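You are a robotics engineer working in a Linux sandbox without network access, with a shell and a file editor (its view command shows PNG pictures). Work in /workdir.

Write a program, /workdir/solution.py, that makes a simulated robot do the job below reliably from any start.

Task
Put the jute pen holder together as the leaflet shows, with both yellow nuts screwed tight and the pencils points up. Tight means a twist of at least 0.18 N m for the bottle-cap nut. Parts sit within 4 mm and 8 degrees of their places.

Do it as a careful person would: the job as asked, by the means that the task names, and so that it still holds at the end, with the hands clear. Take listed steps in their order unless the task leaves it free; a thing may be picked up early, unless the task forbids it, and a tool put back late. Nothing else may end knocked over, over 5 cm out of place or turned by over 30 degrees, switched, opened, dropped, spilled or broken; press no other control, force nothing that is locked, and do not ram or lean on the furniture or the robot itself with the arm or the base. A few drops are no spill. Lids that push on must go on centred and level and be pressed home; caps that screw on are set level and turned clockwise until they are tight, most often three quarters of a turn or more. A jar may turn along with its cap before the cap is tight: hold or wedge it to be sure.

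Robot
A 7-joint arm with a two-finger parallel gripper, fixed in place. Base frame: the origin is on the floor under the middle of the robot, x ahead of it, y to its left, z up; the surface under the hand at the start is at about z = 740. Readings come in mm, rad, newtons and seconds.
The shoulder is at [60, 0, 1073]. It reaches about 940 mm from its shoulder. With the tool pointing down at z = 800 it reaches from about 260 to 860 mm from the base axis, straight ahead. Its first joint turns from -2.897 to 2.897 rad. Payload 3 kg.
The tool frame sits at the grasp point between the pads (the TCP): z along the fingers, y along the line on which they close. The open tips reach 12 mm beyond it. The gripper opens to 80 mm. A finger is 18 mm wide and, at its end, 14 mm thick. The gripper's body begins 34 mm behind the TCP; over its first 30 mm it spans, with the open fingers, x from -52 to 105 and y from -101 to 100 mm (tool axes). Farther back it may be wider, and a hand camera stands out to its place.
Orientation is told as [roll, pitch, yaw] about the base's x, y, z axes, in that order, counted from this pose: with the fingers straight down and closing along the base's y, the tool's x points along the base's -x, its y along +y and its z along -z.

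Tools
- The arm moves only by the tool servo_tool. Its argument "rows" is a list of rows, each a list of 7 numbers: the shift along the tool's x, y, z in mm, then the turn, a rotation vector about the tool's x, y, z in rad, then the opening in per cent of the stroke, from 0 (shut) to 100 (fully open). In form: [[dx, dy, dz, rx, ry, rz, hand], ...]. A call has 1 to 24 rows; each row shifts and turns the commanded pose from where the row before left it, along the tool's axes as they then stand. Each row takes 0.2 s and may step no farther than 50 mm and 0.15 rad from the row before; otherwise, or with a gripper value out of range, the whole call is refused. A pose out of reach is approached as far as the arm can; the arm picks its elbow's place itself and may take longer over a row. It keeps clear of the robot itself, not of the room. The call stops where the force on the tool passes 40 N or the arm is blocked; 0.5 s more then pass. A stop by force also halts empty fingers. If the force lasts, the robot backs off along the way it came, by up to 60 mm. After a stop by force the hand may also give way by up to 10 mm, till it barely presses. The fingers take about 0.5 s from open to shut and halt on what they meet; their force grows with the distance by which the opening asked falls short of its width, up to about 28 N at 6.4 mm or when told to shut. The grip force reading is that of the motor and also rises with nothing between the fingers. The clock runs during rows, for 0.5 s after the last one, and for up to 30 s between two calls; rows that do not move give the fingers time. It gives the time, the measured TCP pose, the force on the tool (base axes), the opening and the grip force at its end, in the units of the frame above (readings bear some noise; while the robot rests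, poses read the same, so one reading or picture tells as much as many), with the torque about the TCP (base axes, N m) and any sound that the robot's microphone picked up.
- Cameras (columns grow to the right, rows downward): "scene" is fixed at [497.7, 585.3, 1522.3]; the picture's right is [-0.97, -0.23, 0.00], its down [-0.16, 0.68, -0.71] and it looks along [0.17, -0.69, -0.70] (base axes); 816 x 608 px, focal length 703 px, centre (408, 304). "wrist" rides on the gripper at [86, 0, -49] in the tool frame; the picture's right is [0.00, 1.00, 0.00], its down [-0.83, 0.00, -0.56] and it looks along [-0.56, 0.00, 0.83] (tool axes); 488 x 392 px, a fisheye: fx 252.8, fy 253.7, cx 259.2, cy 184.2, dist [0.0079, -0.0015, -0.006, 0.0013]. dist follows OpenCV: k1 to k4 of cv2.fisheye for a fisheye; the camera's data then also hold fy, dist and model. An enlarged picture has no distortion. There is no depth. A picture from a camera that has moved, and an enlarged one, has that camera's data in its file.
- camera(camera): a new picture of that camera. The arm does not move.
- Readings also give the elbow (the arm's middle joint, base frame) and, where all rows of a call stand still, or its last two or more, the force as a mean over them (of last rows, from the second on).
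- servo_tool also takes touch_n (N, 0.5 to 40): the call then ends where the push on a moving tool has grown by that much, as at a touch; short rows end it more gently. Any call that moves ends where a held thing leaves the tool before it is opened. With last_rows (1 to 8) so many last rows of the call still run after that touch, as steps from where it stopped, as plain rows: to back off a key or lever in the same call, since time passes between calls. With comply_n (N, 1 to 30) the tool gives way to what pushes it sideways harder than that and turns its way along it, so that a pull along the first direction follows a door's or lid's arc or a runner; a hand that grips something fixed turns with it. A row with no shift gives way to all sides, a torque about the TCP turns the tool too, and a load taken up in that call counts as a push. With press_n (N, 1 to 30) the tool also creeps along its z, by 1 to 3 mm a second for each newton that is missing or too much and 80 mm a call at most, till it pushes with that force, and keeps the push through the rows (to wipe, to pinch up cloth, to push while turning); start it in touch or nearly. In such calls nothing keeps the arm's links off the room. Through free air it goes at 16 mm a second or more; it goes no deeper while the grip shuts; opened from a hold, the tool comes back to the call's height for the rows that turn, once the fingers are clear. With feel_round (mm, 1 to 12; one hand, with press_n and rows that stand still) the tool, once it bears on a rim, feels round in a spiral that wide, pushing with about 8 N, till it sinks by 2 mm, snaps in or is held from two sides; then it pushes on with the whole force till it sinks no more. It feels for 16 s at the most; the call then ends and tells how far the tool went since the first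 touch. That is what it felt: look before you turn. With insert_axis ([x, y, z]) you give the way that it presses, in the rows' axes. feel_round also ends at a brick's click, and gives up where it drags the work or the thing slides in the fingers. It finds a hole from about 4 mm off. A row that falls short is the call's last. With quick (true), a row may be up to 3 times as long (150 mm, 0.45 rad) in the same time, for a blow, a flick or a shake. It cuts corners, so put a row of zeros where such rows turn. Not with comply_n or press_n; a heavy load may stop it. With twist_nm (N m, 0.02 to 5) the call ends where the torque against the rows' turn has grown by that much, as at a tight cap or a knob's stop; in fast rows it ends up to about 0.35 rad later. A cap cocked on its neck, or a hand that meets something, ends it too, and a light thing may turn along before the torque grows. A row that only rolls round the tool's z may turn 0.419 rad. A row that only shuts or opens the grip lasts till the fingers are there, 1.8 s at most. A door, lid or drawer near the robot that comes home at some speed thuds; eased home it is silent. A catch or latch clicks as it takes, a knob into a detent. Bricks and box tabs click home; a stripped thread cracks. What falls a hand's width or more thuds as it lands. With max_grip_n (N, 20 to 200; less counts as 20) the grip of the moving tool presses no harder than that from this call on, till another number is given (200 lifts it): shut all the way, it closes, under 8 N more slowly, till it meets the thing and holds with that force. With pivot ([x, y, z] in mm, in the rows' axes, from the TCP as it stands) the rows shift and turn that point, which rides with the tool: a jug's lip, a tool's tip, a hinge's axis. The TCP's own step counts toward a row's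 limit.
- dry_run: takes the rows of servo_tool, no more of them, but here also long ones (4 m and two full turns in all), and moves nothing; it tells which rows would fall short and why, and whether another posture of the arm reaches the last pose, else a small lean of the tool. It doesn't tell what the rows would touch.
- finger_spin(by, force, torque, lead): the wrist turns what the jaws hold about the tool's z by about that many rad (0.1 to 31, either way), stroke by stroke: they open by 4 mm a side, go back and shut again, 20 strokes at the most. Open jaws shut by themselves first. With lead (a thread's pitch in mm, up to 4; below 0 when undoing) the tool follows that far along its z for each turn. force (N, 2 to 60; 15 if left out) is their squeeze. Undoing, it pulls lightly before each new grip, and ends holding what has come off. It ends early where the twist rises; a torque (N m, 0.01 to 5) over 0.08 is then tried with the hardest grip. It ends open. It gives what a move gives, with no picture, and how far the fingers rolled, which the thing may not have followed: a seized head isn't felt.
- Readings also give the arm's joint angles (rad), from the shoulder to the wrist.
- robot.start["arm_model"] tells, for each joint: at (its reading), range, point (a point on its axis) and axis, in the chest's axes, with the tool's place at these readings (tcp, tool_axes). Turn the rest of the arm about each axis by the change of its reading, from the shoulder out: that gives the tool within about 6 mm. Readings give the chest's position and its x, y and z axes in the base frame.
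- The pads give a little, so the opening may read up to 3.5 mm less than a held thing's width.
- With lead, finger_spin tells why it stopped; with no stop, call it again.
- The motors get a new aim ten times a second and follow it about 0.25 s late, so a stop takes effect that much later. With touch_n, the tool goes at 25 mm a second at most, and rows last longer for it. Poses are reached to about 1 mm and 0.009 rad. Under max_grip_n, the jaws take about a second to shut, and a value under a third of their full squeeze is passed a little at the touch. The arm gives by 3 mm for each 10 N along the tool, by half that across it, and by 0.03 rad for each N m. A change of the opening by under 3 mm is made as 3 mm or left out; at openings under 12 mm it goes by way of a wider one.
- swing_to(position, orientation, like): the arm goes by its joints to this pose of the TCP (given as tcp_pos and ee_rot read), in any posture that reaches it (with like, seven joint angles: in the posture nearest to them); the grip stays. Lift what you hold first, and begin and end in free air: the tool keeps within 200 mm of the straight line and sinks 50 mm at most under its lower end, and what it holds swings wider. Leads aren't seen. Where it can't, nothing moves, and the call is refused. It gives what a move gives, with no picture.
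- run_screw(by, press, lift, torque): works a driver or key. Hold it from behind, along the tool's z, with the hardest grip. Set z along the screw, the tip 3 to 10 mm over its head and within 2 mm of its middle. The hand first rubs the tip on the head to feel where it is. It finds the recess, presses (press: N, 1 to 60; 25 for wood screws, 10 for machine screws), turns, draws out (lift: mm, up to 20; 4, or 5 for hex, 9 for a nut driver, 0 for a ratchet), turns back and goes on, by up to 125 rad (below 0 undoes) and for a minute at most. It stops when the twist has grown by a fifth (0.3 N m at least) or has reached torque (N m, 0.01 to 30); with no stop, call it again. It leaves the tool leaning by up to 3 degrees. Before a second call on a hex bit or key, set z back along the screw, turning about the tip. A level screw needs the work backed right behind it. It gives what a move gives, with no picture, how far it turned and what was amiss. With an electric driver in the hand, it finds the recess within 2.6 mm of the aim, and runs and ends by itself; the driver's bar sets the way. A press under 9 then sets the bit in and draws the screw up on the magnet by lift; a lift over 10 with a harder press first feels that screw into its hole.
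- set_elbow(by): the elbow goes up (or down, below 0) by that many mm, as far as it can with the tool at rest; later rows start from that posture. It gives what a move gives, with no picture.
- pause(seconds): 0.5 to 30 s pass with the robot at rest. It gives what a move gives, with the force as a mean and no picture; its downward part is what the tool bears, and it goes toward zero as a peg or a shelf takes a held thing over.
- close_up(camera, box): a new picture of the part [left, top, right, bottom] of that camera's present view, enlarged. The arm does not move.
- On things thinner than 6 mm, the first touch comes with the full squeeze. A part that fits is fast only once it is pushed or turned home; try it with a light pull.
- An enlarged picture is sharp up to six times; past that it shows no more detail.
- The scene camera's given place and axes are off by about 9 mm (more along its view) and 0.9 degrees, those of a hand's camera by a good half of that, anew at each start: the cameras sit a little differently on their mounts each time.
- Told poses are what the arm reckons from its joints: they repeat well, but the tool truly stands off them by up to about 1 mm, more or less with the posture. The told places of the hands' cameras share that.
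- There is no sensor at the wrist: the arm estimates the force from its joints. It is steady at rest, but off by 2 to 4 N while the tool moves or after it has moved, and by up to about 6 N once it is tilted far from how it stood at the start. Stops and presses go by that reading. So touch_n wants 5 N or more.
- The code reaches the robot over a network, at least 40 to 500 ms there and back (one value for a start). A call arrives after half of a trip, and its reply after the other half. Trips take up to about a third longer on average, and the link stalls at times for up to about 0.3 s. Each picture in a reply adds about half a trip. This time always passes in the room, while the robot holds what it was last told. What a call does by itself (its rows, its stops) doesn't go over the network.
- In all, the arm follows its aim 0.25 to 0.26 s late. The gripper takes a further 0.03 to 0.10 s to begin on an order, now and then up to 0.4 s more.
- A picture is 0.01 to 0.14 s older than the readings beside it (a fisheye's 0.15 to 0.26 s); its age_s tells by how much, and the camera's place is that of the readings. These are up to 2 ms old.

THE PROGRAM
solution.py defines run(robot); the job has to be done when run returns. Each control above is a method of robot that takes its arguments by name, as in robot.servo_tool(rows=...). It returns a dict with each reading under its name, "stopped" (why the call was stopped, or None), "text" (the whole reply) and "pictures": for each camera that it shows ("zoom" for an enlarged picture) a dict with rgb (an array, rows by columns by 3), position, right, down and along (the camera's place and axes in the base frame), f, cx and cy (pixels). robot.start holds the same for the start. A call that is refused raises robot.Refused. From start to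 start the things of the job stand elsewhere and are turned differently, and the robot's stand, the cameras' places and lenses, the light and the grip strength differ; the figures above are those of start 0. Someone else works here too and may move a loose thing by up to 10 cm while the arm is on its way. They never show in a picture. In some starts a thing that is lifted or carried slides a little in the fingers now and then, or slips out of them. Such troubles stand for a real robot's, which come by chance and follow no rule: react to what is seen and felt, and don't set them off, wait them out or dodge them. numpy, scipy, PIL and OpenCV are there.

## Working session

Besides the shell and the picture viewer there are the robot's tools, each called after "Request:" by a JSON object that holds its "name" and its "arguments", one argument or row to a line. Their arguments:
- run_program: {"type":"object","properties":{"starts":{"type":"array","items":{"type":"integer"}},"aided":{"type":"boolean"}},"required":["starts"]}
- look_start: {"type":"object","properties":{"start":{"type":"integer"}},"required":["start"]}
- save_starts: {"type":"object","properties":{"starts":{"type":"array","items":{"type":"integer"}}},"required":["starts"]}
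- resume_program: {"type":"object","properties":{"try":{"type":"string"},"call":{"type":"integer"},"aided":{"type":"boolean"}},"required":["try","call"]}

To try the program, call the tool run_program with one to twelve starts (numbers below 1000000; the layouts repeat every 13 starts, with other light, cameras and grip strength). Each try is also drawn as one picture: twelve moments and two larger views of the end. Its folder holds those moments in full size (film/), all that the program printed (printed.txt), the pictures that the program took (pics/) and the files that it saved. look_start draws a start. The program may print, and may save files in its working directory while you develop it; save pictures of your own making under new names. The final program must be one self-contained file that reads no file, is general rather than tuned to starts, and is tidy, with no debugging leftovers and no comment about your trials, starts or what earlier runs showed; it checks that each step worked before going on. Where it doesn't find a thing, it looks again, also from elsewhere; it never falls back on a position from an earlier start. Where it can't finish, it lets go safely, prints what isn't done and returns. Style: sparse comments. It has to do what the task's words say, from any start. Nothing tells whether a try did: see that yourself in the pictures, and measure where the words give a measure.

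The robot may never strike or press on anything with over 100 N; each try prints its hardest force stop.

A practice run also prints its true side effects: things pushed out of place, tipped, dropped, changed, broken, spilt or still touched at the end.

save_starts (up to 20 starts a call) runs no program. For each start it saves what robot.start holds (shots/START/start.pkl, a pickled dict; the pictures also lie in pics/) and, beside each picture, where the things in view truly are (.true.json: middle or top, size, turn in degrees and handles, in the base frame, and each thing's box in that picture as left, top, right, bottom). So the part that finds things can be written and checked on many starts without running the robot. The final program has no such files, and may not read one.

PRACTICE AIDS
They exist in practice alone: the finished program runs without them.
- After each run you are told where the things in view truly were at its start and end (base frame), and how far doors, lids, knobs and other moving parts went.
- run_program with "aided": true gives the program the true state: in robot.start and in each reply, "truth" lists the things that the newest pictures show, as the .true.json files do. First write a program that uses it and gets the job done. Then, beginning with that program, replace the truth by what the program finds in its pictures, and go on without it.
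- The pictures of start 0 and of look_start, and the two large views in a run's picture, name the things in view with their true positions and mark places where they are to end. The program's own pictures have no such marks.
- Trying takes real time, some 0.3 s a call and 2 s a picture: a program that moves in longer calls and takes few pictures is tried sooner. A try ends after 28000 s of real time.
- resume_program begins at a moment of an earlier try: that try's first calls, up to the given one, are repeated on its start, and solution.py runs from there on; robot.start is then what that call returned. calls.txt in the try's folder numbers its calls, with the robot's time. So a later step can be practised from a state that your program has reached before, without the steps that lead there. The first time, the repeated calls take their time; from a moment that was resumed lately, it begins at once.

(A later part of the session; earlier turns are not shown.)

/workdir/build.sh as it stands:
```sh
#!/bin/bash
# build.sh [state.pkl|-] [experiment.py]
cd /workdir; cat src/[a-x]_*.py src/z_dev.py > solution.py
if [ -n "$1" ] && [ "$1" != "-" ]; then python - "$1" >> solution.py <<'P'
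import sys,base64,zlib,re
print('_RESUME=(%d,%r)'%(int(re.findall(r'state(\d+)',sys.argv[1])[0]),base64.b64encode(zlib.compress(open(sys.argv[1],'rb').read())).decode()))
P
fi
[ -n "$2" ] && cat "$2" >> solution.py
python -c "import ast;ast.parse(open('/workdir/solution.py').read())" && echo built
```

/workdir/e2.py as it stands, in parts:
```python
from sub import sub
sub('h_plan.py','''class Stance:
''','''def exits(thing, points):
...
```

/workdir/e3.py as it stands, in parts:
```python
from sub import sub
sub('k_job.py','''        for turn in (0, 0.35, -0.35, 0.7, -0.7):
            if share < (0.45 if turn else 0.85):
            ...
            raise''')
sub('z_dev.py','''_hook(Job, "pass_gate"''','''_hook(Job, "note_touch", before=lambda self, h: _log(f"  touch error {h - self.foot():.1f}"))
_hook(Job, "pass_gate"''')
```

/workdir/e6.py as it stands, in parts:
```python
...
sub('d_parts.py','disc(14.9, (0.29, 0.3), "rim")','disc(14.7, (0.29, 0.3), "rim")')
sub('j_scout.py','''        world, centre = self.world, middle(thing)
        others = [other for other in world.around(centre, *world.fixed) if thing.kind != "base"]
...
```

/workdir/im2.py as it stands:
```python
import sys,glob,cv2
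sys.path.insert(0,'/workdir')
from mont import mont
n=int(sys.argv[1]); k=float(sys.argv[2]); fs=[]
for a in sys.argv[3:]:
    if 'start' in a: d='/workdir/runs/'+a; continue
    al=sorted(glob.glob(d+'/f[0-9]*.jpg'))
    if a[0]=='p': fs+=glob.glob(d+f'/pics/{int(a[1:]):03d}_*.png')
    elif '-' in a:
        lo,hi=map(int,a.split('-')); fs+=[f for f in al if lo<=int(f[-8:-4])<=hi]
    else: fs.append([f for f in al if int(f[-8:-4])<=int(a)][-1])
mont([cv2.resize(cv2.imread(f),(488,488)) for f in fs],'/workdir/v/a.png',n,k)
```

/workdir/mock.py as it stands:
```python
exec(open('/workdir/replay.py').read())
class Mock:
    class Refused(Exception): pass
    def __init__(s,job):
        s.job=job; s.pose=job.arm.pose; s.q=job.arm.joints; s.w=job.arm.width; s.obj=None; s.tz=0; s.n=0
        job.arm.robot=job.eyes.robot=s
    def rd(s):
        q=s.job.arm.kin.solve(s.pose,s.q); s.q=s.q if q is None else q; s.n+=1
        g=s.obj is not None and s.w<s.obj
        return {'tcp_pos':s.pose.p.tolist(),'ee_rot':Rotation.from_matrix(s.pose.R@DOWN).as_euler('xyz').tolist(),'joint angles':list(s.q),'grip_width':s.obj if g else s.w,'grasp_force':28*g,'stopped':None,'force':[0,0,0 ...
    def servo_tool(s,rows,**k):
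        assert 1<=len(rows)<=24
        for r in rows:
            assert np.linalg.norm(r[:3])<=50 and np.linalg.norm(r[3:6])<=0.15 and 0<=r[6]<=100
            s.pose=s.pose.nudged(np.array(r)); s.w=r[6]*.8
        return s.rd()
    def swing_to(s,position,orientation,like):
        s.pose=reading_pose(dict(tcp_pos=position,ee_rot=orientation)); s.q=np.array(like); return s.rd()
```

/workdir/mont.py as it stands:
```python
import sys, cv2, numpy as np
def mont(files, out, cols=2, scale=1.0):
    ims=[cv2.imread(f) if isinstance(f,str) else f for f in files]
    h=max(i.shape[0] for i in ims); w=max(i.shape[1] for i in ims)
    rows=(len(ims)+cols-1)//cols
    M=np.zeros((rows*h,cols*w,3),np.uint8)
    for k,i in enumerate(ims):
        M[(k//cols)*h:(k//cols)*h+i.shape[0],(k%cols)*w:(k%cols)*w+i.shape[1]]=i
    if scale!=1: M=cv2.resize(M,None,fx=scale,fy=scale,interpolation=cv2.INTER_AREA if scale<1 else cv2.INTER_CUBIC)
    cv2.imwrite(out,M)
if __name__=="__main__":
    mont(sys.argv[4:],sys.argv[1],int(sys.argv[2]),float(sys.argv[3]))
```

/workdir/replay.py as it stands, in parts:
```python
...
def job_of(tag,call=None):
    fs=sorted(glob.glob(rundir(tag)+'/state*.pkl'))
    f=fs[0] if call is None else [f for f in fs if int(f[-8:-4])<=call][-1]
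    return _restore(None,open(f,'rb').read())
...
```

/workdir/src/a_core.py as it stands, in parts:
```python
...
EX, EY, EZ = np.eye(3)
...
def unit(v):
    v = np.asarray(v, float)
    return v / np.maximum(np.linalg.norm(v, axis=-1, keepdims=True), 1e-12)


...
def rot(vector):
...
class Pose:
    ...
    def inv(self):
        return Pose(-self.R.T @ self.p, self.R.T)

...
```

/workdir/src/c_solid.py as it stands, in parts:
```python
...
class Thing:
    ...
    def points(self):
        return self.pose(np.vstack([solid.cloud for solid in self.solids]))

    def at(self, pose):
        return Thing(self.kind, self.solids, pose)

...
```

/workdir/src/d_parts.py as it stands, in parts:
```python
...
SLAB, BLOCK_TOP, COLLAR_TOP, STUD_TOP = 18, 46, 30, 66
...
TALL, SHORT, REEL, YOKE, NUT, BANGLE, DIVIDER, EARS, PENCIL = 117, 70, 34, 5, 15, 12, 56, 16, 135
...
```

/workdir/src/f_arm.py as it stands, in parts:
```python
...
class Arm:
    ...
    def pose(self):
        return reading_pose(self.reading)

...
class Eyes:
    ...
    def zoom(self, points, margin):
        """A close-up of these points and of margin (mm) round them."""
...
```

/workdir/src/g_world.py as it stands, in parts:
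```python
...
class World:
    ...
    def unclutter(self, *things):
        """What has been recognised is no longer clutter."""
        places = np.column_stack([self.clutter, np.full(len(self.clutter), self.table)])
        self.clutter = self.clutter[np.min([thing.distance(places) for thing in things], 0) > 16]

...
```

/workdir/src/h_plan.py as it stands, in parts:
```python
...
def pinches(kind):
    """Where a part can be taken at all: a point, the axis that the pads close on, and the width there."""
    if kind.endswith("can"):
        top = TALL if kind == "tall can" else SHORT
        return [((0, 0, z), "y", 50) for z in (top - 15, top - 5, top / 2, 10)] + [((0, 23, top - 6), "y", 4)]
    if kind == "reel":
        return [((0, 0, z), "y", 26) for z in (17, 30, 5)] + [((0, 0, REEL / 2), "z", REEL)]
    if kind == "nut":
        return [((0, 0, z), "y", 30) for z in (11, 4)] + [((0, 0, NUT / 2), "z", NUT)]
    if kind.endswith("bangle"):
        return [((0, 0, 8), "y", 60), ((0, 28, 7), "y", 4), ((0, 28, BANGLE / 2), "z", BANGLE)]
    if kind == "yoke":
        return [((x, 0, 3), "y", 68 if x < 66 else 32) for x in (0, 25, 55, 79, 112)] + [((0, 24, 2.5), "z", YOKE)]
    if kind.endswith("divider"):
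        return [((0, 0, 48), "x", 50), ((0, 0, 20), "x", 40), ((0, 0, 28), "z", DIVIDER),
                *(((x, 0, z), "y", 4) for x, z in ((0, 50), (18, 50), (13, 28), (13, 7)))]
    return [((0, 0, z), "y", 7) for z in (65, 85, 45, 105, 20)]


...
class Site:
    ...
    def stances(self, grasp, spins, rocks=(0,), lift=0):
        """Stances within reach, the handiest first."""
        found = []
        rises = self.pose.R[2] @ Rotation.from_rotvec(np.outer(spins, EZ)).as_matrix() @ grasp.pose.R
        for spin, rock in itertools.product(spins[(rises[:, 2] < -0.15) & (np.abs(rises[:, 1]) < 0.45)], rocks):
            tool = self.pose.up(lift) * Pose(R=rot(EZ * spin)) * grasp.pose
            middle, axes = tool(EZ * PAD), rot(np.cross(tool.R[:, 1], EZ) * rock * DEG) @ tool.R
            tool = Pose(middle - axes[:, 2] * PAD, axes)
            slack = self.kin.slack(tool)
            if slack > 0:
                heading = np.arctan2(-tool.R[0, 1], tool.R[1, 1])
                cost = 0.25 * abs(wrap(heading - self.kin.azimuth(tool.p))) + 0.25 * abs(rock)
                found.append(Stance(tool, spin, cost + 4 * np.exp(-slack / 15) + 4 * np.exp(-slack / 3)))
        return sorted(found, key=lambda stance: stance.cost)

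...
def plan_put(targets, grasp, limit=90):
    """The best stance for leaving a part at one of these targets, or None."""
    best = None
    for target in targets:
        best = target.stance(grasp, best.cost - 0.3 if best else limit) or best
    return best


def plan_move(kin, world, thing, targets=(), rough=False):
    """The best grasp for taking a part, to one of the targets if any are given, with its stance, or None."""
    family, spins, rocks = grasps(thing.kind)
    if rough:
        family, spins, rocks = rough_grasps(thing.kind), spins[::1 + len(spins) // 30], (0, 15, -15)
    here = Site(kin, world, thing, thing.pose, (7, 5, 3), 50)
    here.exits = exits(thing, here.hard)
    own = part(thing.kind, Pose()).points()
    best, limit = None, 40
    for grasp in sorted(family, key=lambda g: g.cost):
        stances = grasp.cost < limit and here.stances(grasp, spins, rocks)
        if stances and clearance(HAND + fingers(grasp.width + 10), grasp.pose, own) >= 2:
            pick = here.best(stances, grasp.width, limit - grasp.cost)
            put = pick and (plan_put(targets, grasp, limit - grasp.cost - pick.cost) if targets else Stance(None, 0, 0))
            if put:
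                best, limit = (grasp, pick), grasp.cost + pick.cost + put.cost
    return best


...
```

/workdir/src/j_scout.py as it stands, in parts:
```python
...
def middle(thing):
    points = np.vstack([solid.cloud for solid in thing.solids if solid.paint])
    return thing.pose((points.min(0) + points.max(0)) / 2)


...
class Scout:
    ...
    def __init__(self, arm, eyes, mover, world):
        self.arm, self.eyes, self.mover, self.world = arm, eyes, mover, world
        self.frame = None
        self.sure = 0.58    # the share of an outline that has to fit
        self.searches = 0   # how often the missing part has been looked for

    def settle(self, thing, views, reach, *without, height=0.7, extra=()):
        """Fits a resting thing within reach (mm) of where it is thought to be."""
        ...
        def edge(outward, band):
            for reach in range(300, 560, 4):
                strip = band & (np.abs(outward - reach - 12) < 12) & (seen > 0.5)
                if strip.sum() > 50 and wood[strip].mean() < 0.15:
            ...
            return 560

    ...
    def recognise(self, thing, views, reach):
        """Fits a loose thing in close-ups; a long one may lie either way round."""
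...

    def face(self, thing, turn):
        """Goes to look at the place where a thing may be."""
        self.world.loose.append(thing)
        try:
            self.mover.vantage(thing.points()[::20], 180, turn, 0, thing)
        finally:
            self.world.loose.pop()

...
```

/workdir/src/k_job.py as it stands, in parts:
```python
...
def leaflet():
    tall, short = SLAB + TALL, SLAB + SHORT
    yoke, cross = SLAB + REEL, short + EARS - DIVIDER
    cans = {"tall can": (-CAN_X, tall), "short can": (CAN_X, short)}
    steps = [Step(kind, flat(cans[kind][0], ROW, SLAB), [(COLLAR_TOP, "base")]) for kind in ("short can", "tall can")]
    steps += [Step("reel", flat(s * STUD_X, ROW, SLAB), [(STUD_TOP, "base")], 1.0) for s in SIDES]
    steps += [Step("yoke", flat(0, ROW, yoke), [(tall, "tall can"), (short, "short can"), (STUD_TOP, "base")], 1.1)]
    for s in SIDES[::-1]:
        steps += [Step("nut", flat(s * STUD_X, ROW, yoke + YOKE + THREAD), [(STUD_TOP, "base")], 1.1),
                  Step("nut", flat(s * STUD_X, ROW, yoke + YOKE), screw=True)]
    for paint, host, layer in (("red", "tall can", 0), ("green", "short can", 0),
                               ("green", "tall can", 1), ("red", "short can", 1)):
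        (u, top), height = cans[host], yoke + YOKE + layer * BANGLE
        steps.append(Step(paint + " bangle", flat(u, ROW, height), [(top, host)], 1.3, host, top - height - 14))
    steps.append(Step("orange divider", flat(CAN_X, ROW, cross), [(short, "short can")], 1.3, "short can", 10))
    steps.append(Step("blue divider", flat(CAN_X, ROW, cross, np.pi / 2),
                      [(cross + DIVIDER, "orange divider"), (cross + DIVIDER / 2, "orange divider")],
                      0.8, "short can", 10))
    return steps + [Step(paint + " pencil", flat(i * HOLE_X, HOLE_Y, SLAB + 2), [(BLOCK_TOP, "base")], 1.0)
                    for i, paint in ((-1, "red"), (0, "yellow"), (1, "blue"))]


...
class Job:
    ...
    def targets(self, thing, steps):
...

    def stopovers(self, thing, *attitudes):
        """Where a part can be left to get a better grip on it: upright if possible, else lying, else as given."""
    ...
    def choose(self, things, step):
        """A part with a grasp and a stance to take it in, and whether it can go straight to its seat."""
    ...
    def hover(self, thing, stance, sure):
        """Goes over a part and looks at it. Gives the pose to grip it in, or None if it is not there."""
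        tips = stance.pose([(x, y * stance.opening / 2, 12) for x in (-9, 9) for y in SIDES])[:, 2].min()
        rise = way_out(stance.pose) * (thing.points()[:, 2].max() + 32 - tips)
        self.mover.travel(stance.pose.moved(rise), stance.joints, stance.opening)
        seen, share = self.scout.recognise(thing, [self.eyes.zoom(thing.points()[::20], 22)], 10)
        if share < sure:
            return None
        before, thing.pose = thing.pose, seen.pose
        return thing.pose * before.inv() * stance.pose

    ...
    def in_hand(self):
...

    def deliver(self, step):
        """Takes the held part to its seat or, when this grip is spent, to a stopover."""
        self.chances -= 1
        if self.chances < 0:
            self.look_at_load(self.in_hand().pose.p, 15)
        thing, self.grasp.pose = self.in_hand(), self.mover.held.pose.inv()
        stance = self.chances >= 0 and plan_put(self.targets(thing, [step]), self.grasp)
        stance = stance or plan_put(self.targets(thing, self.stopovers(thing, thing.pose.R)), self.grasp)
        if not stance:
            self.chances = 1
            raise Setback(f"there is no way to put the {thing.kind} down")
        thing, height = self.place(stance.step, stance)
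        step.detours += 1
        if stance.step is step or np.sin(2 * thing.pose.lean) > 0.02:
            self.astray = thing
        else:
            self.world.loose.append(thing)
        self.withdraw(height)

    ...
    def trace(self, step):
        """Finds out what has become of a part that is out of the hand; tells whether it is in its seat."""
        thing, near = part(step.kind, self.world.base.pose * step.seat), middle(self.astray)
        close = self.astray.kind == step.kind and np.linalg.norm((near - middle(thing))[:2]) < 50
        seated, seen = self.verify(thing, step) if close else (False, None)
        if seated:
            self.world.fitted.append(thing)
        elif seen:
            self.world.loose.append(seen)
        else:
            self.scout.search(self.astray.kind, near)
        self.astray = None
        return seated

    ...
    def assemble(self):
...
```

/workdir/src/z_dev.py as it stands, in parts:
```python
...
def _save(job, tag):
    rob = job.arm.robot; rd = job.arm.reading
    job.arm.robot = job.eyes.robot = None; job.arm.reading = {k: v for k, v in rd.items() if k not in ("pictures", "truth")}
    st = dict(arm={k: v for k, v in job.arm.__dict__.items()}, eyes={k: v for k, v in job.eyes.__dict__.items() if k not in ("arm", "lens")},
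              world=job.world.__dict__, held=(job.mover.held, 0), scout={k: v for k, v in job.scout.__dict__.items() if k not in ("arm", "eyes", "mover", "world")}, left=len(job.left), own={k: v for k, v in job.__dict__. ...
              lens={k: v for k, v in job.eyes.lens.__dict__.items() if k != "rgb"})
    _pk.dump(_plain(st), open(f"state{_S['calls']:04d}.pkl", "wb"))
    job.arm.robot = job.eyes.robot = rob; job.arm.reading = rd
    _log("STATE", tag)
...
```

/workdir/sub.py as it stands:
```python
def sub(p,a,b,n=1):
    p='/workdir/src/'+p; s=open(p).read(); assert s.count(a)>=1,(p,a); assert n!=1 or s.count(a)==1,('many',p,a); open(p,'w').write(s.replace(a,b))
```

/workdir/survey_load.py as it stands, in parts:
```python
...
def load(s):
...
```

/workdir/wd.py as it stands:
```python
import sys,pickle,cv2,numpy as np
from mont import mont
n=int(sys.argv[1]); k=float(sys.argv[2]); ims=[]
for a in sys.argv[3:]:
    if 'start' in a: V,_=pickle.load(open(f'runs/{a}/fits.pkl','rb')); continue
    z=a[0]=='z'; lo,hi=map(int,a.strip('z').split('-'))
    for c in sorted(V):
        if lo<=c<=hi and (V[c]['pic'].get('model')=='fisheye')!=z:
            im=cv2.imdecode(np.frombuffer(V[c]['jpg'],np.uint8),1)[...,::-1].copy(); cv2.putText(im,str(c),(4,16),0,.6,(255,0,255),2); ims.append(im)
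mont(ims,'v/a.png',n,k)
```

```bash
cd /workdir && awk '/^\[ *(105[2-9]|118[5-9]|119[0-9]) /' runs/024_start70/log.txt | grep -v "truth err" | cut -c1-160 | tail -52; python im2.py 2 1.0 024_start70 600 1056
```

```text
[1185 2003.6]     fit blue pencil    sh 0.31 d [ 2.02 -3.35 -0.2 ] deg [-0.   0.   0.4] 0.0s
[1185 2003.6]     fit blue pencil    sh 0.39 d [ 0.8  11.14 -0.23] deg [-0.   0.   0.3] 0.1s
[1185 2003.6]     fit blue pencil    sh 0.04 d [-16.22  -1.68   0.  ] deg [ 0.  -0.   5.7] 0.1s
[1185 2003.6]     fit blue pencil    sh 0.38 d [-10.29   2.31  -0.27] deg [-0.   0.   0.3] 0.1s
[1185 2003.6]     fit blue pencil    sh 0.29 d [ 14.62 -14.11  -0.19] deg [-0.   0.   0.3] 0.1s
[1185 2003.6]     fit blue pencil    sh 0.01 d [ 17.18 -14.46   0.04] deg [ 0.  -0.  -4.5] 0.1s
[1185 2003.6]     fit blue pencil    sh 0.18 d [10.67 -7.41 -0.03] deg [-0.   0.   0.5] 0.0s
[1185 2003.6]     fit blue pencil    sh 0.12 d [-14.33   6.65  -0.01] deg [ 0.  -0.   5.4] 0.1s
[1185 2003.6]   CONFIRM True blue pencil [ 646.7 -432.9  743.2] tilt 90 TRUTH [([647.0, -436.0, 744.0], -10.0, 90)]
[1185 2003.6]   traced False
[1185 2003.6] === STEP fit the blue pencil [ 42. -41.  20.]
[1185 2003.6] STATE blue pencil
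[1185 2003.6]   planning rough=True True 0.4s
[1185 2003.6]   plan STOPOVER c7.1+1.1 w7 at [-6.  0. 44.] tilt 78 pick hd 35 roll 0 op 21 rm 5.3 slack 91
[1189 2016.4]     fit blue pencil    sh 0.67 d [-0.54 -0.82 -0.11] deg [ 0.  -0.  -0.1] 0.0s
[1189 2016.4]     fit blue pencil    sh 0.54 d [-0.46 -0.47 -0.1 ] deg [ 0.  -0.  -0.1] 0.0s
[1189 2016.4]     fit blue pencil    sh 0.57 d [ 0.21  3.38 -0.11] deg [ 0.  -0.  -0.1] 0.0s
[1189 2016.4]     fit blue pencil    sh 0.57 d [ 0.83  6.49 -0.11] deg [ 0.  -0.  -0.1] 0.0s
[1189 2016.4]     fit blue pencil    sh 0.61 d [-0.8  -2.38  0.02] deg [-0.   0.  -0.1] 0.0s
[1189 2016.4]     fit blue pencil    sh 0.46 d [-0.4   0.08 -0.1 ] deg [ 0.  -0.  -0.1] 0.0s
[1189 2016.4]     fit blue pencil    sh 0.00 d [ 0.26 -0.05  0.  ] deg [-0.   0.   0.1] 0.0s
[1189 2016.4]     fit blue pencil    sh 0.49 d [-6.93  1.17 -0.08] deg [ 0.  -0.  -0.1] 0.0s
[1189 2016.4]     fit blue pencil    sh 0.51 d [12.28 -3.03 -0.08] deg [ 0.  -0.  -0.1] 0.0s
[1189 2016.4]     fit blue pencil    sh 0.01 d [-0.8  -1.41  0.02] deg [-0.   0.  -0.2] 0.0s
[1189 2016.4]     fit blue pencil    sh 0.56 d [ 6.18 -0.96 -0.12] deg [-0.   0.  -0.1] 0.0s
[1189 2016.4]     fit blue pencil    sh 0.57 d [-12.4    6.62  -0.15] deg [ 0.  -0.  -0.1] 0.0s
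[1189 2016.4] === STEP fit the blue pencil [ 42. -41.  20.]
[1189 2016.4] STATE blue pencil
[1189 2016.4]   planning rough=True True 0.3s
[1189 2016.4]   plan STOPOVER c6.5+0.8 w7 at [ 9.  0. 68.] tilt -61 pick hd -145 roll -0 op 21 rm 6.9 slack 101
[1194 2026.0]     fit blue pencil    sh 0.57 d [-1.85 -8.22  0.02] deg [-0.  0.  0.] 0.0s
[1194 2026.0]     fit blue pencil    sh 0.50 d [-0.63 -1.66 -0.  ] deg [-0.   0.   0.1] 0.0s
[1194 2026.0]     fit blue pencil    sh 0.78 d [-0.25  0.31  0.02] deg [-0.  0.  0.] 0.0s
[1194 2026.0]     fit blue pencil    sh 0.67 d [-0.62 -1.65 -0.04] deg [-0.  0.  0.] 0.0s
[1194 2026.0]     fit blue pencil    sh 0.59 d [-0.27  0.35 -0.  ] deg [-0.   0.   0.1] 0.0s
[1194 2026.0]     fit blue pencil    sh 0.63 d [ 1.65 10.53  0.04] deg [-0.   0.   0.1] 0.0s
[1194 2026.0] === STEP fit the blue pencil [ 42. -41.  20.]
[1194 2026.0] STATE blue pencil
[1194 2026.0]   planning rough=True True 0.4s
[1194 2026.0]   plan STOPOVER c7.1+0.9 w7 at [-6.  0. 44.] tilt 78 pick hd 35 roll 0 op 21 rm 5.8 slack 91
[1199 2035.6]     fit blue pencil    sh 0.63 d [ 0.41 -0.3  -0.2 ] deg [ 0.  -0.  -0.1] 0.1s
[1199 2035.6]     fit blue pencil    sh 0.63 d [ -1.98 -13.21   0.06] deg [-0.   0.  -0.1] 0.1s
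[1199 2035.6]     fit blue pencil    sh 0.51 d [ 1.27  4.38 -0.13] deg [-0.   0.  -0.1] 0.1s
[1199 2035.6]     fit blue pencil    sh 0.58 d [ 2.58 11.27 -0.26] deg [ 0.  -0.  -0.1] 0.1s
[1199 2035.6]     fit blue pencil    sh 0.58 d [ 0.16 -1.79 -0.03] deg [-0.   0.  -0.1] 0.1s
[1199 2035.6]     fit blue pencil    sh 0.42 d [ 0.44 -0.08 -0.13] deg [ 0.  -0.  -0.1] 0.1s
[1199 2035.6]     fit blue pencil    sh 0.00 d [-11.58   1.62   0.  ] deg [ 0.  -0.   2.5] 0.0s
[1199 2035.6]     fit blue pencil    sh 0.44 d [-6.    1.43 -0.06] deg [ 0. -0. -0.] 0.1s
[1199 2035.6]     fit blue pencil    sh 0.47 d [13.16 -3.04 -0.09] deg [ 0. -0. -0.] 0.1s
[1199 2035.6]     fit blue pencil    sh 0.02 d [-0.88 -1.04  0.01] deg [-0.   0.  -0.2] 0.0s
[1199 2035.6]     fit blue pencil    sh 0.48 d [ 6.75 -2.54 -0.05] deg [-0.   0.  -0.1] 0.1s
[1199 2035.6]     fit blue pencil    sh 0.51 d [-11.35   7.62  -0.15] deg [ 0.  -0.  -0.1] 0.0s
```

View /workdir/v/a.png

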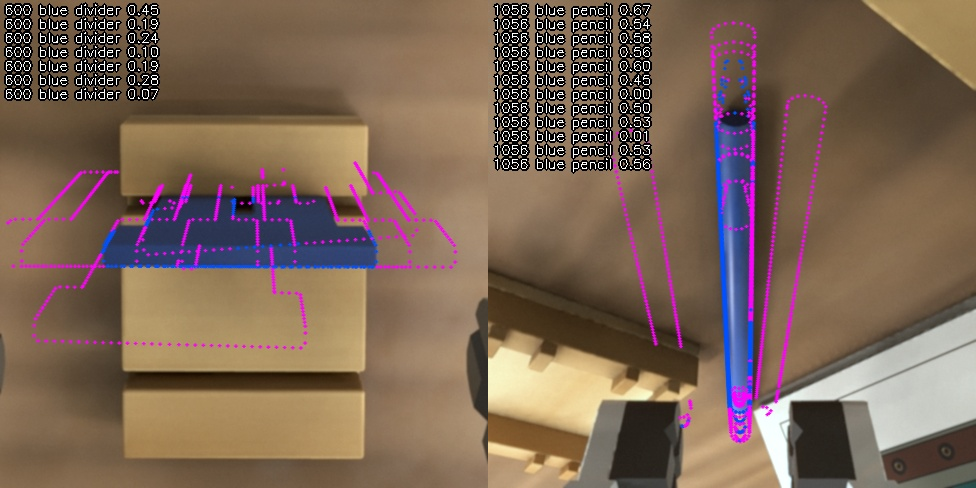

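```bash
cd /workdir && python - <<'P'
from sub import sub
sub('k_job.py','''        seen, share = self.scout.recognise(thing, [self.eyes.zoom(thing.points()[::20], 22)], 10)
        if share < sure:
            return None
''','''        seen = self.scout.revisit(thing, sure)
        if not seen:
            return None
''')
sub('j_scout.py','''    def face(self, thing, turn):
''','''    def revisit(self, thing, sure):
        """The thing as a close-up shows it, or None. One just measured from two sides needs less proof."""
        views, fresh = [self.eyes.zoom(thing.points()[::20], 22)], thing is self.confirmed
        seen, share = self.settle(thing, views, 4) if fresh else self.recognise(thing, views, 10)
        self.confirmed = None
        return seen if share > (0.35 if fresh else sure) else None

    def face(self, thing, turn):
''')
sub('j_scout.py','''        world.loose.append(seen)
        world.unclutter(seen)
''','''        world.loose.append(seen)
        world.unclutter(seen)
        self.confirmed = seen
''')
sub('j_scout.py','''        self.frame = None
''','''        self.frame = self.confirmed = None
''')
sub('k_job.py','''[(BLOCK_TOP, "base")], 1.0)''','''[(BLOCK_TOP, "base")], 2.0)''')
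sub('z_dev.py','''if k not in ("arm", "eyes", "mover", "world")}, left''','''if k not in ("arm", "eyes", "mover", "world", "confirmed")}, left''')
P
python an.py 024_start75 | tail -12 | cut -c1-300; python wd.py 2 1.2 024_start75 195-206
```

```text
 299 yoke           <planning rough=True False 0.4s> <planning rough=True False 0.4s> <blockers []> <!!! SETBACK the yoke cannot be gripped where it is>
 299 yoke           6 b93 3 b62 4 <SEARCH yoke [773.51 177.24 773.24]> 76(e1.9) <CONFIRM True yoke [773.5 177.1 773.4] tilt 64 TRUTH [([773.0, 176.0, 772.0], -88.0, 116)]> False
 324 yoke           <planning rough=True False 0.4s> <planning rough=True False 0.4s> <blockers []> <!!! SETBACK the yoke cannot be gripped where it is>
 324 yoke           5 b93 2 b61 4 <SEARCH yoke [773.47 177.12 773.44]> 78(e2.1) <CONFIRM True yoke [773.2 177.3 773.6] tilt 63 TRUTH [([773.0, 176.0, 772.0], -88.0, 116)]> False
 349 yoke           <planning rough=True False 0.1s> <planning rough=True False 0.1s> <blockers []> <!!! SETBACK the yoke cannot be gripped where it is>
 349 yoke           1 b93 2 b62(e1.6) 4 <SEARCH yoke [773.2  177.32 773.61]> 73(e2.3) <CONFIRM True yoke [773.1 177.5 773.7] tilt 63 TRUTH [([773.0, 176.0, 772.0], -88.0, 116)]> False
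 374 yoke           <planning rough=True False 0.1s> <planning rough=True False 0.1s> <blockers []> <!!! SETBACK the yoke cannot be gripped where it is>
 374 yoke           4 b93 3 b63 5 <SEARCH yoke [773.07 177.54 773.73]> 79(e1.8) <CONFIRM True yoke [773.2 177.4 773.1] tilt 63 TRUTH [([773.0, 176.0, 772.0], -88.0, 116)]> False
 399 yoke           <planning rough=True False 0.1s> <planning rough=True False 0.1s> <blockers []> <!!! SETBACK the yoke cannot be gripped where it is>
 399 yoke           5 b92 3 b62 6 <SEARCH yoke [773.16 177.45 773.08]> 76(e2.9) <CONFIRM True yoke [773.2 177.2 774.5] tilt 63 TRUTH [([773.0, 176.0, 772.0], -88.0, 116)]> False
 424 yoke           <planning rough=True False 0.1s> <planning rough=True False 0.1s> <blockers []> <!!! SETBACK the yoke cannot be gripped where it is>
 424 yoke           6 b92 3 b61(e1.7) 4 <SEARCH yoke [773.16 177.18 774.54]> 73(e2.5) <CONFIRM True yoke [772.3 176.8 776.5] tilt 63 TRUTH [([773.0, 176.0, 772.0], -88.0, 116)]> FalseTraceback (most recent call last):
  File "/workdir/wd.py", line 10, in <module>
    mont(ims,'v/a.png',n,k)
    ~~~~^^^^^^^^^^^^^^^^^^^
  File "/workdir/mont.py", line 4, in mont
    h=max(i.shape[0] for i in ims); w=max(i.shape[1] for i in ims)
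ValueError: max() iterable argument is empty
```

```bash
cd /workdir && python wd.py 2 1.2 024_start75 299-324 z316-324
```

```text
(no output)
```

View /workdir/v/a.png

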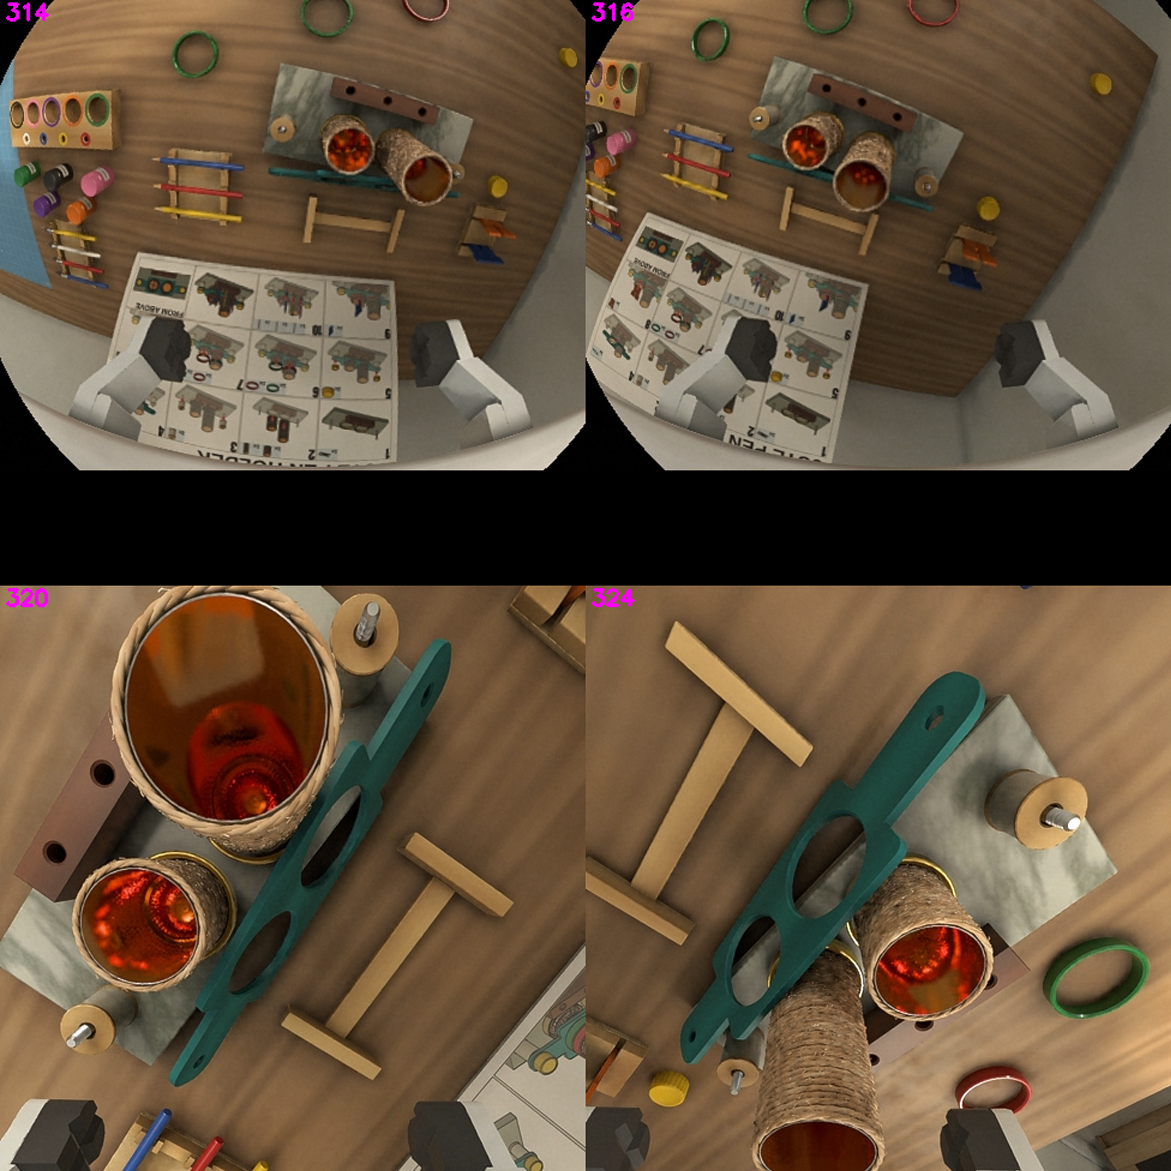

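```bash
cd /workdir && python - <<'P'
from sub import sub
sub('h_plan.py','''        return [((x, 0, 3), "y", 68 if x < 66 else 32) for x in (0, 25, 55, 79, 112)] + [((0, 24, 2.5), "z", YOKE)]
''','''        return [*(((x, 0, 3), "y", 68 if x < 66 else 32) for x in (0, 25, 55, 79, 112)),
                *(((x, y, YOKE / 2), "z", YOKE) for x, y in ((0, 24), (58, 26), (58, -26), (85, 0), (112, 0)))]
''')
sub('h_plan.py','''        for spin, rock in itertools.product(spins[(rises[:, 2] < -0.15) & (np.abs(rises[:, 1]) < 0.45)], rocks):
''','''        downward = (rises[:, 2] < -0.15) & (np.abs(rises[:, 1]) < 0.45 + 0.01 * max(rocks))
        for spin, rock in itertools.product(spins[downward], rocks):
''')
sub('h_plan.py','''spins[::1 + len(spins) // 30], (0, 15, -15)''','''spins[::1 + len(spins) // 30], (0, 15, -15, 30, -30)''')
P
cat > t_x.py <<'P'
exec(open('/workdir/mock.py').read())
import os
def fixleaf(job,tag):
    if os.path.exists(f'runs/{tag}/leaf.pkl'): job.world.fixed[1].pose=Pose(*pickle.load(open(f'runs/{tag}/leaf.pkl','rb')))
for tag,call in (('024_start75',299),('024_start75',424),('019_start51',172)):
    fs=[f for f in sorted(glob.glob(f'runs/{tag}/state*.pkl')) if int(f[-8:-4])<=call]
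    job=job_of(tag+'/',call); fixleaf(job,tag); w=job.world
    if job.astray: w.loose.append(job.astray)
    th=[t for t in w.loose if t.kind=='yoke'][0]; print(middle(th),np.degrees(th.pose.lean))
    t=time.process_time()
    try:
        th,g,st,direct=job.choose([th],job.left[0]); print(th.kind,g.pose((0,0,3)),g.width,g.cost,st.cost,st.room,st.pose.R[:,2],direct)
        job.mover.held=th.at(g.pose.inv()); h=job.mover.held.at(st.pose*job.mover.held.pose); w.loose.remove(th)
        put=plan_put(job.targets(h,job.stopovers(h,h.pose.R)),g); print('put',put and (put.cost,put.lift,np.degrees(put.step.seat.lean)))
    except Setback as e: print(e)
    print(time.process_time()-t)
P
python t_x.py
```

```text
[773.51  177.235 773.241] 63.676103618785355
yoke [112.258  -9.216   2.5  ] 5 15.55 2.173690233257304 2.143890275791814 [ 0.253  0.793 -0.554] False
put (np.float64(20.963216424116823), 0, np.float64(63.67610361878697))
2.681924652
[773.156 177.175 774.537] 63.144102150515174
yoke [112.258  -9.216   2.5  ] 5 15.55 1.6807638216480005 2.287866085575767 [ 0.257  0.791 -0.555] False
put None
2.6241330389999997
[567.032 331.295 915.64 ] 0.528240650845525
yoke [79.  0.  4.] 32 2.6973333333333334 0.30461160332452897 12.0 [-0.006  0.141 -0.99 ] True
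put (np.float64(3.310807758136395), 0, np.float64(0.0))
0.5455616499999998
```

```bash
cd /workdir && python - <<'P'
from sub import sub
sub('k_job.py','''    def deliver(self, step):
''','''    def easy_attitude(self):
        """About as the part is held now, with the jaws nearly level; the yoke must not be left on its edge."""
        across, thing = self.arm.pose.R[:, 1], self.in_hand()
        slope = np.arcsin(across[2])
        wanted = np.copysign(np.clip(abs(slope), 0.3 * (thing.kind == "yoke"), 0.35), slope)
        return rot(unit(np.cross(across, EZ)) * (wanted - slope)) @ thing.pose.R

    def deliver(self, step):
''')
sub('k_job.py','self.stopovers(thing, thing.pose.R)','self.stopovers(thing, self.easy_attitude())')
P
cat > x_leaf.py <<'P'
_LIM=[10,3300]
def _experiment(job):
    job.world.fixed[1].pose=Pose(*_LEAF); n=len(job.left); job.left=job.left[:1]; job.assemble()
P
python - <<'P' >> x_leaf.py
import pickle
p,R=pickle.load(open('/workdir/runs/024_start75/leaf.pkl','rb')); print('_LEAF=',(p.tolist(),R.tolist()))
P
ls runs/024_start75/state*; ./build.sh runs/024_start75/state0224.pkl x_leaf.py; python an.py 024_start75 | sed -n 6,12p | cut -c1-250
```

```text
runs/024_start75/state0057.pkl
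runs/024_start75/state0070.pkl
runs/024_start75/state0085.pkl
runs/024_start75/state0110.pkl
runs/024_start75/state0137.pkl
runs/024_start75/state0165.pkl
runs/024_start75/state0192.pkl
runs/024_start75/state0209.pkl
runs/024_start75/state0224.pkl
runs/024_start75/state0249.pkl
runs/024_start75/state0274.pkl
runs/024_start75/state0299.pkl
runs/024_start75/state0324.pkl
runs/024_start75/state0349.pkl
runs/024_start75/state0374.pkl
runs/024_start75/state0399.pkl
runs/024_start75/state0424.pkl
built
 110 tall can       c0.6+0.6 t25 rm12.0 sl 28: 98(e1.8) <stopped: stopped in row 2: the held thing left the tool; the commanded> |put c0.2 rm12.0 l0: 92 b90 89 b94(e1.7) 85 > low18.5 96 True
 137 reel           c0.1+0.0 t-10 rm12.0 sl 167: 85 <FORCED drop reel from 19> |put c2.4 rm8.5 l0: 87 b75 92 b97 90 > low18.4 100 True
 165 reel           c0.3+0.1 t18 rm12.0 sl 51: 92 |put c2.2 rm9.9 l0: 89 b87 88 b66 90 > low18.3 98 True
 192 yoke           c3.4+1.6 t16 rm3.0 sl 29: 82(e1.7) |put c0.3 rm12.0 l0: <FORCED drop yoke from 148> <SOUND heard: thud> <!!! SETBACK the yoke slipped out>
 209 yoke           <SEARCH yoke [809.03 181.95 890.91]> 70(e2.9) <CONFIRM True yoke [772.8 175.6 774.8] tilt 63 TRUTH [([773.0, 176.0, 772.0], -88.0, 116)]> False
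 224 yoke           <planning rough=True False 0.1s> <planning rough=True False 0.1s> <blockers []> <!!! SETBACK the yoke cannot be gripped where it is>
 224 yoke           1 b92 2 b61 4 <SEARCH yoke [772.77 175.6  774.83]> 78(e2.1) <CONFIRM True yoke [773.3 177.4 773.6] tilt 63 TRUTH [([773.0, 176.0, 772.0], -88.0, 116)]> False
```

Request:
{"name": "resume_program", "arguments": {
  "try": "024_start75",
  "call": 224,
  "aided": true
}}

```text
start 75: the program ran to its end; ended at 581 s after 156 calls; force stops 0; side effects: none; picture: runs/025_start75/film.png
truly, at the start (base frame, mm): marble pen holder base middle [713.0, 172.0, 773.0], turned -94.0 degrees; tall twine-wound can middle [779.0, 463.0, 798.0], turned -134.0 degrees; short twine-wound can middle [672.0, 370.0, 775.0], turned -139.0 degrees; white cotton reel middle [712.0, 465.0, 757.0], turned 104.0 degrees; white cotton reel middle [490.0, 102.0, 757.0], turned 65.0 degrees; plywood yoke middle [843.0, 174.0, 758.0], turned -90.0 degrees; red bangle middle [531.0, 211.0, 746.0], turned 150.0 degrees; green bangle middle [643.0, -58.0, 746.0], turned 71.0 degrees; green bangle middle [579.0, 96.0, 746.0], turned -2.0 degrees; red bangle middle [500.0, -89.0, 746.0], turned 122.0 degrees; orange divider middle [805.0, 379.0, 772.0], turned -90.0 degrees; blue divider middle [849.0, 379.0, 772.0], turned -90.0 degrees; red colouring pencil middle [820.0, -45.0, 758.0], turned -180.0 degrees; yellow colouring pencil middle [854.0, -45.0, 758.0], turned 0.0 degrees; blue colouring pencil middle [782.0, -46.0, 758.0], turned 0.0 degrees; bottle-cap nut middle [522.0, 457.0, 747.0], turned -154.0 degrees
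truly, at the end (base frame, mm): marble pen holder base middle [713.0, 172.0, 773.0], turned -94.0 degrees; tall twine-wound can middle [732.0, 204.0, 816.0], turned -107.0 degrees; short twine-wound can middle [727.0, 138.0, 793.0], turned -154.0 degrees; white cotton reel middle [722.0, 67.0, 775.0], turned 119.0 degrees; plywood yoke middle [729.0, 171.0, 794.0], turned -95.0 degrees; red bangle middle [531.0, 211.0, 746.0], turned 150.0 degrees; green bangle middle [643.0, -58.0, 746.0], turned 71.0 degrees; green bangle middle [579.0, 96.0, 746.0], turned -2.0 degrees; red bangle middle [500.0, -89.0, 746.0], turned 122.0 degrees; orange divider middle [805.0, 379.0, 772.0], turned -90.0 degrees; blue divider middle [849.0, 379.0, 772.0], turned -90.0 degrees; red colouring pencil middle [820.0, -45.0, 758.0], turned -180.0 degrees; yellow colouring pencil middle [854.0, -45.0, 758.0], turned 0.0 degrees; blue colouring pencil middle [782.0, -46.0, 758.0], turned 0.0 degrees; bottle-cap nut middle [522.0, 457.0, 747.0], turned -154.0 degrees; bottle-cap nut middle [752.0, 378.0, 747.0], turned -5.0 degrees
Trying to fit the yoke: the hand met something on its way down.
calls 380 clock 580.8 left 0 setbacks 1
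```

```bash
cd /workdir && python an.py 025_start75 | cut -c1-330
```

```text
##### 025_start75

 224 yoke           1 b93 2 b59(e1.6) 3 <SEARCH yoke [772.77 175.6  774.83]> 42 <CONFIRM False yoke [754.2 156.7 820.8] tilt 72 TRUTH [([773.0, 176.0, 772.0], -88.0, 116)]> 74(e1.8) <CONFIRM True yoke [773.  177.3 773.2] tilt 63 TRUTH [([773.0, 176.0, 772.0], -88.0, 116)]> False
 258 yoke           <planning rough=True True 2.2s> STOPOVER c15.6+2.5 t-0 rm1.9 sl 45: 56(e3.0) STOP30 <!!! SETBACK the hand met something on its way down>
 266 yoke           <planning rough=True True 2.3s> STOPOVER c15.6+2.3 t-0 rm2.2 sl 127: 71(e7.7)
 273 yoke           <planning rough=True True 1.6s> STOPOVER c11.1+5.4 t-0 rm2.1 sl 88: 37(e7.9) 5 b94 3 b59 5 <SEARCH yoke [773.09 183.6  773.41]> 75(e3.0) <CONFIRM True yoke [773.  177.3 774.7] tilt 63 TRUTH [([773.0, 176.0, 772.0], -88.0, 116)]> False
 309 yoke           <planning rough=True True 2.3s> STOPOVER c15.6+1.9 t-0 rm3.7 sl 114: 73(e3.5) 74(e11.3) |put c20.2 rm12.0 l0: 90(e5.2) STOP3 low39.6 <SEARCH yoke [ 524.45 -276.57  778.06]> 81 <CONFIRM True yoke [ 515.7 -275.6  742.8] tilt 0 TRUTH [([515.0, -276.0, 742.0], -69.0, 180)]> False
 344 yoke           c4.1+0.6 t-0 rm12.0 sl 198: 49 |put c0.3 rm11.2 l0: 71(e2.3) b74 82 t94(e1.9) 78 > 81(e1.8) s99 77 > 78 b55(e1.7) 65(e1.7) > low52.7 74 True
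```

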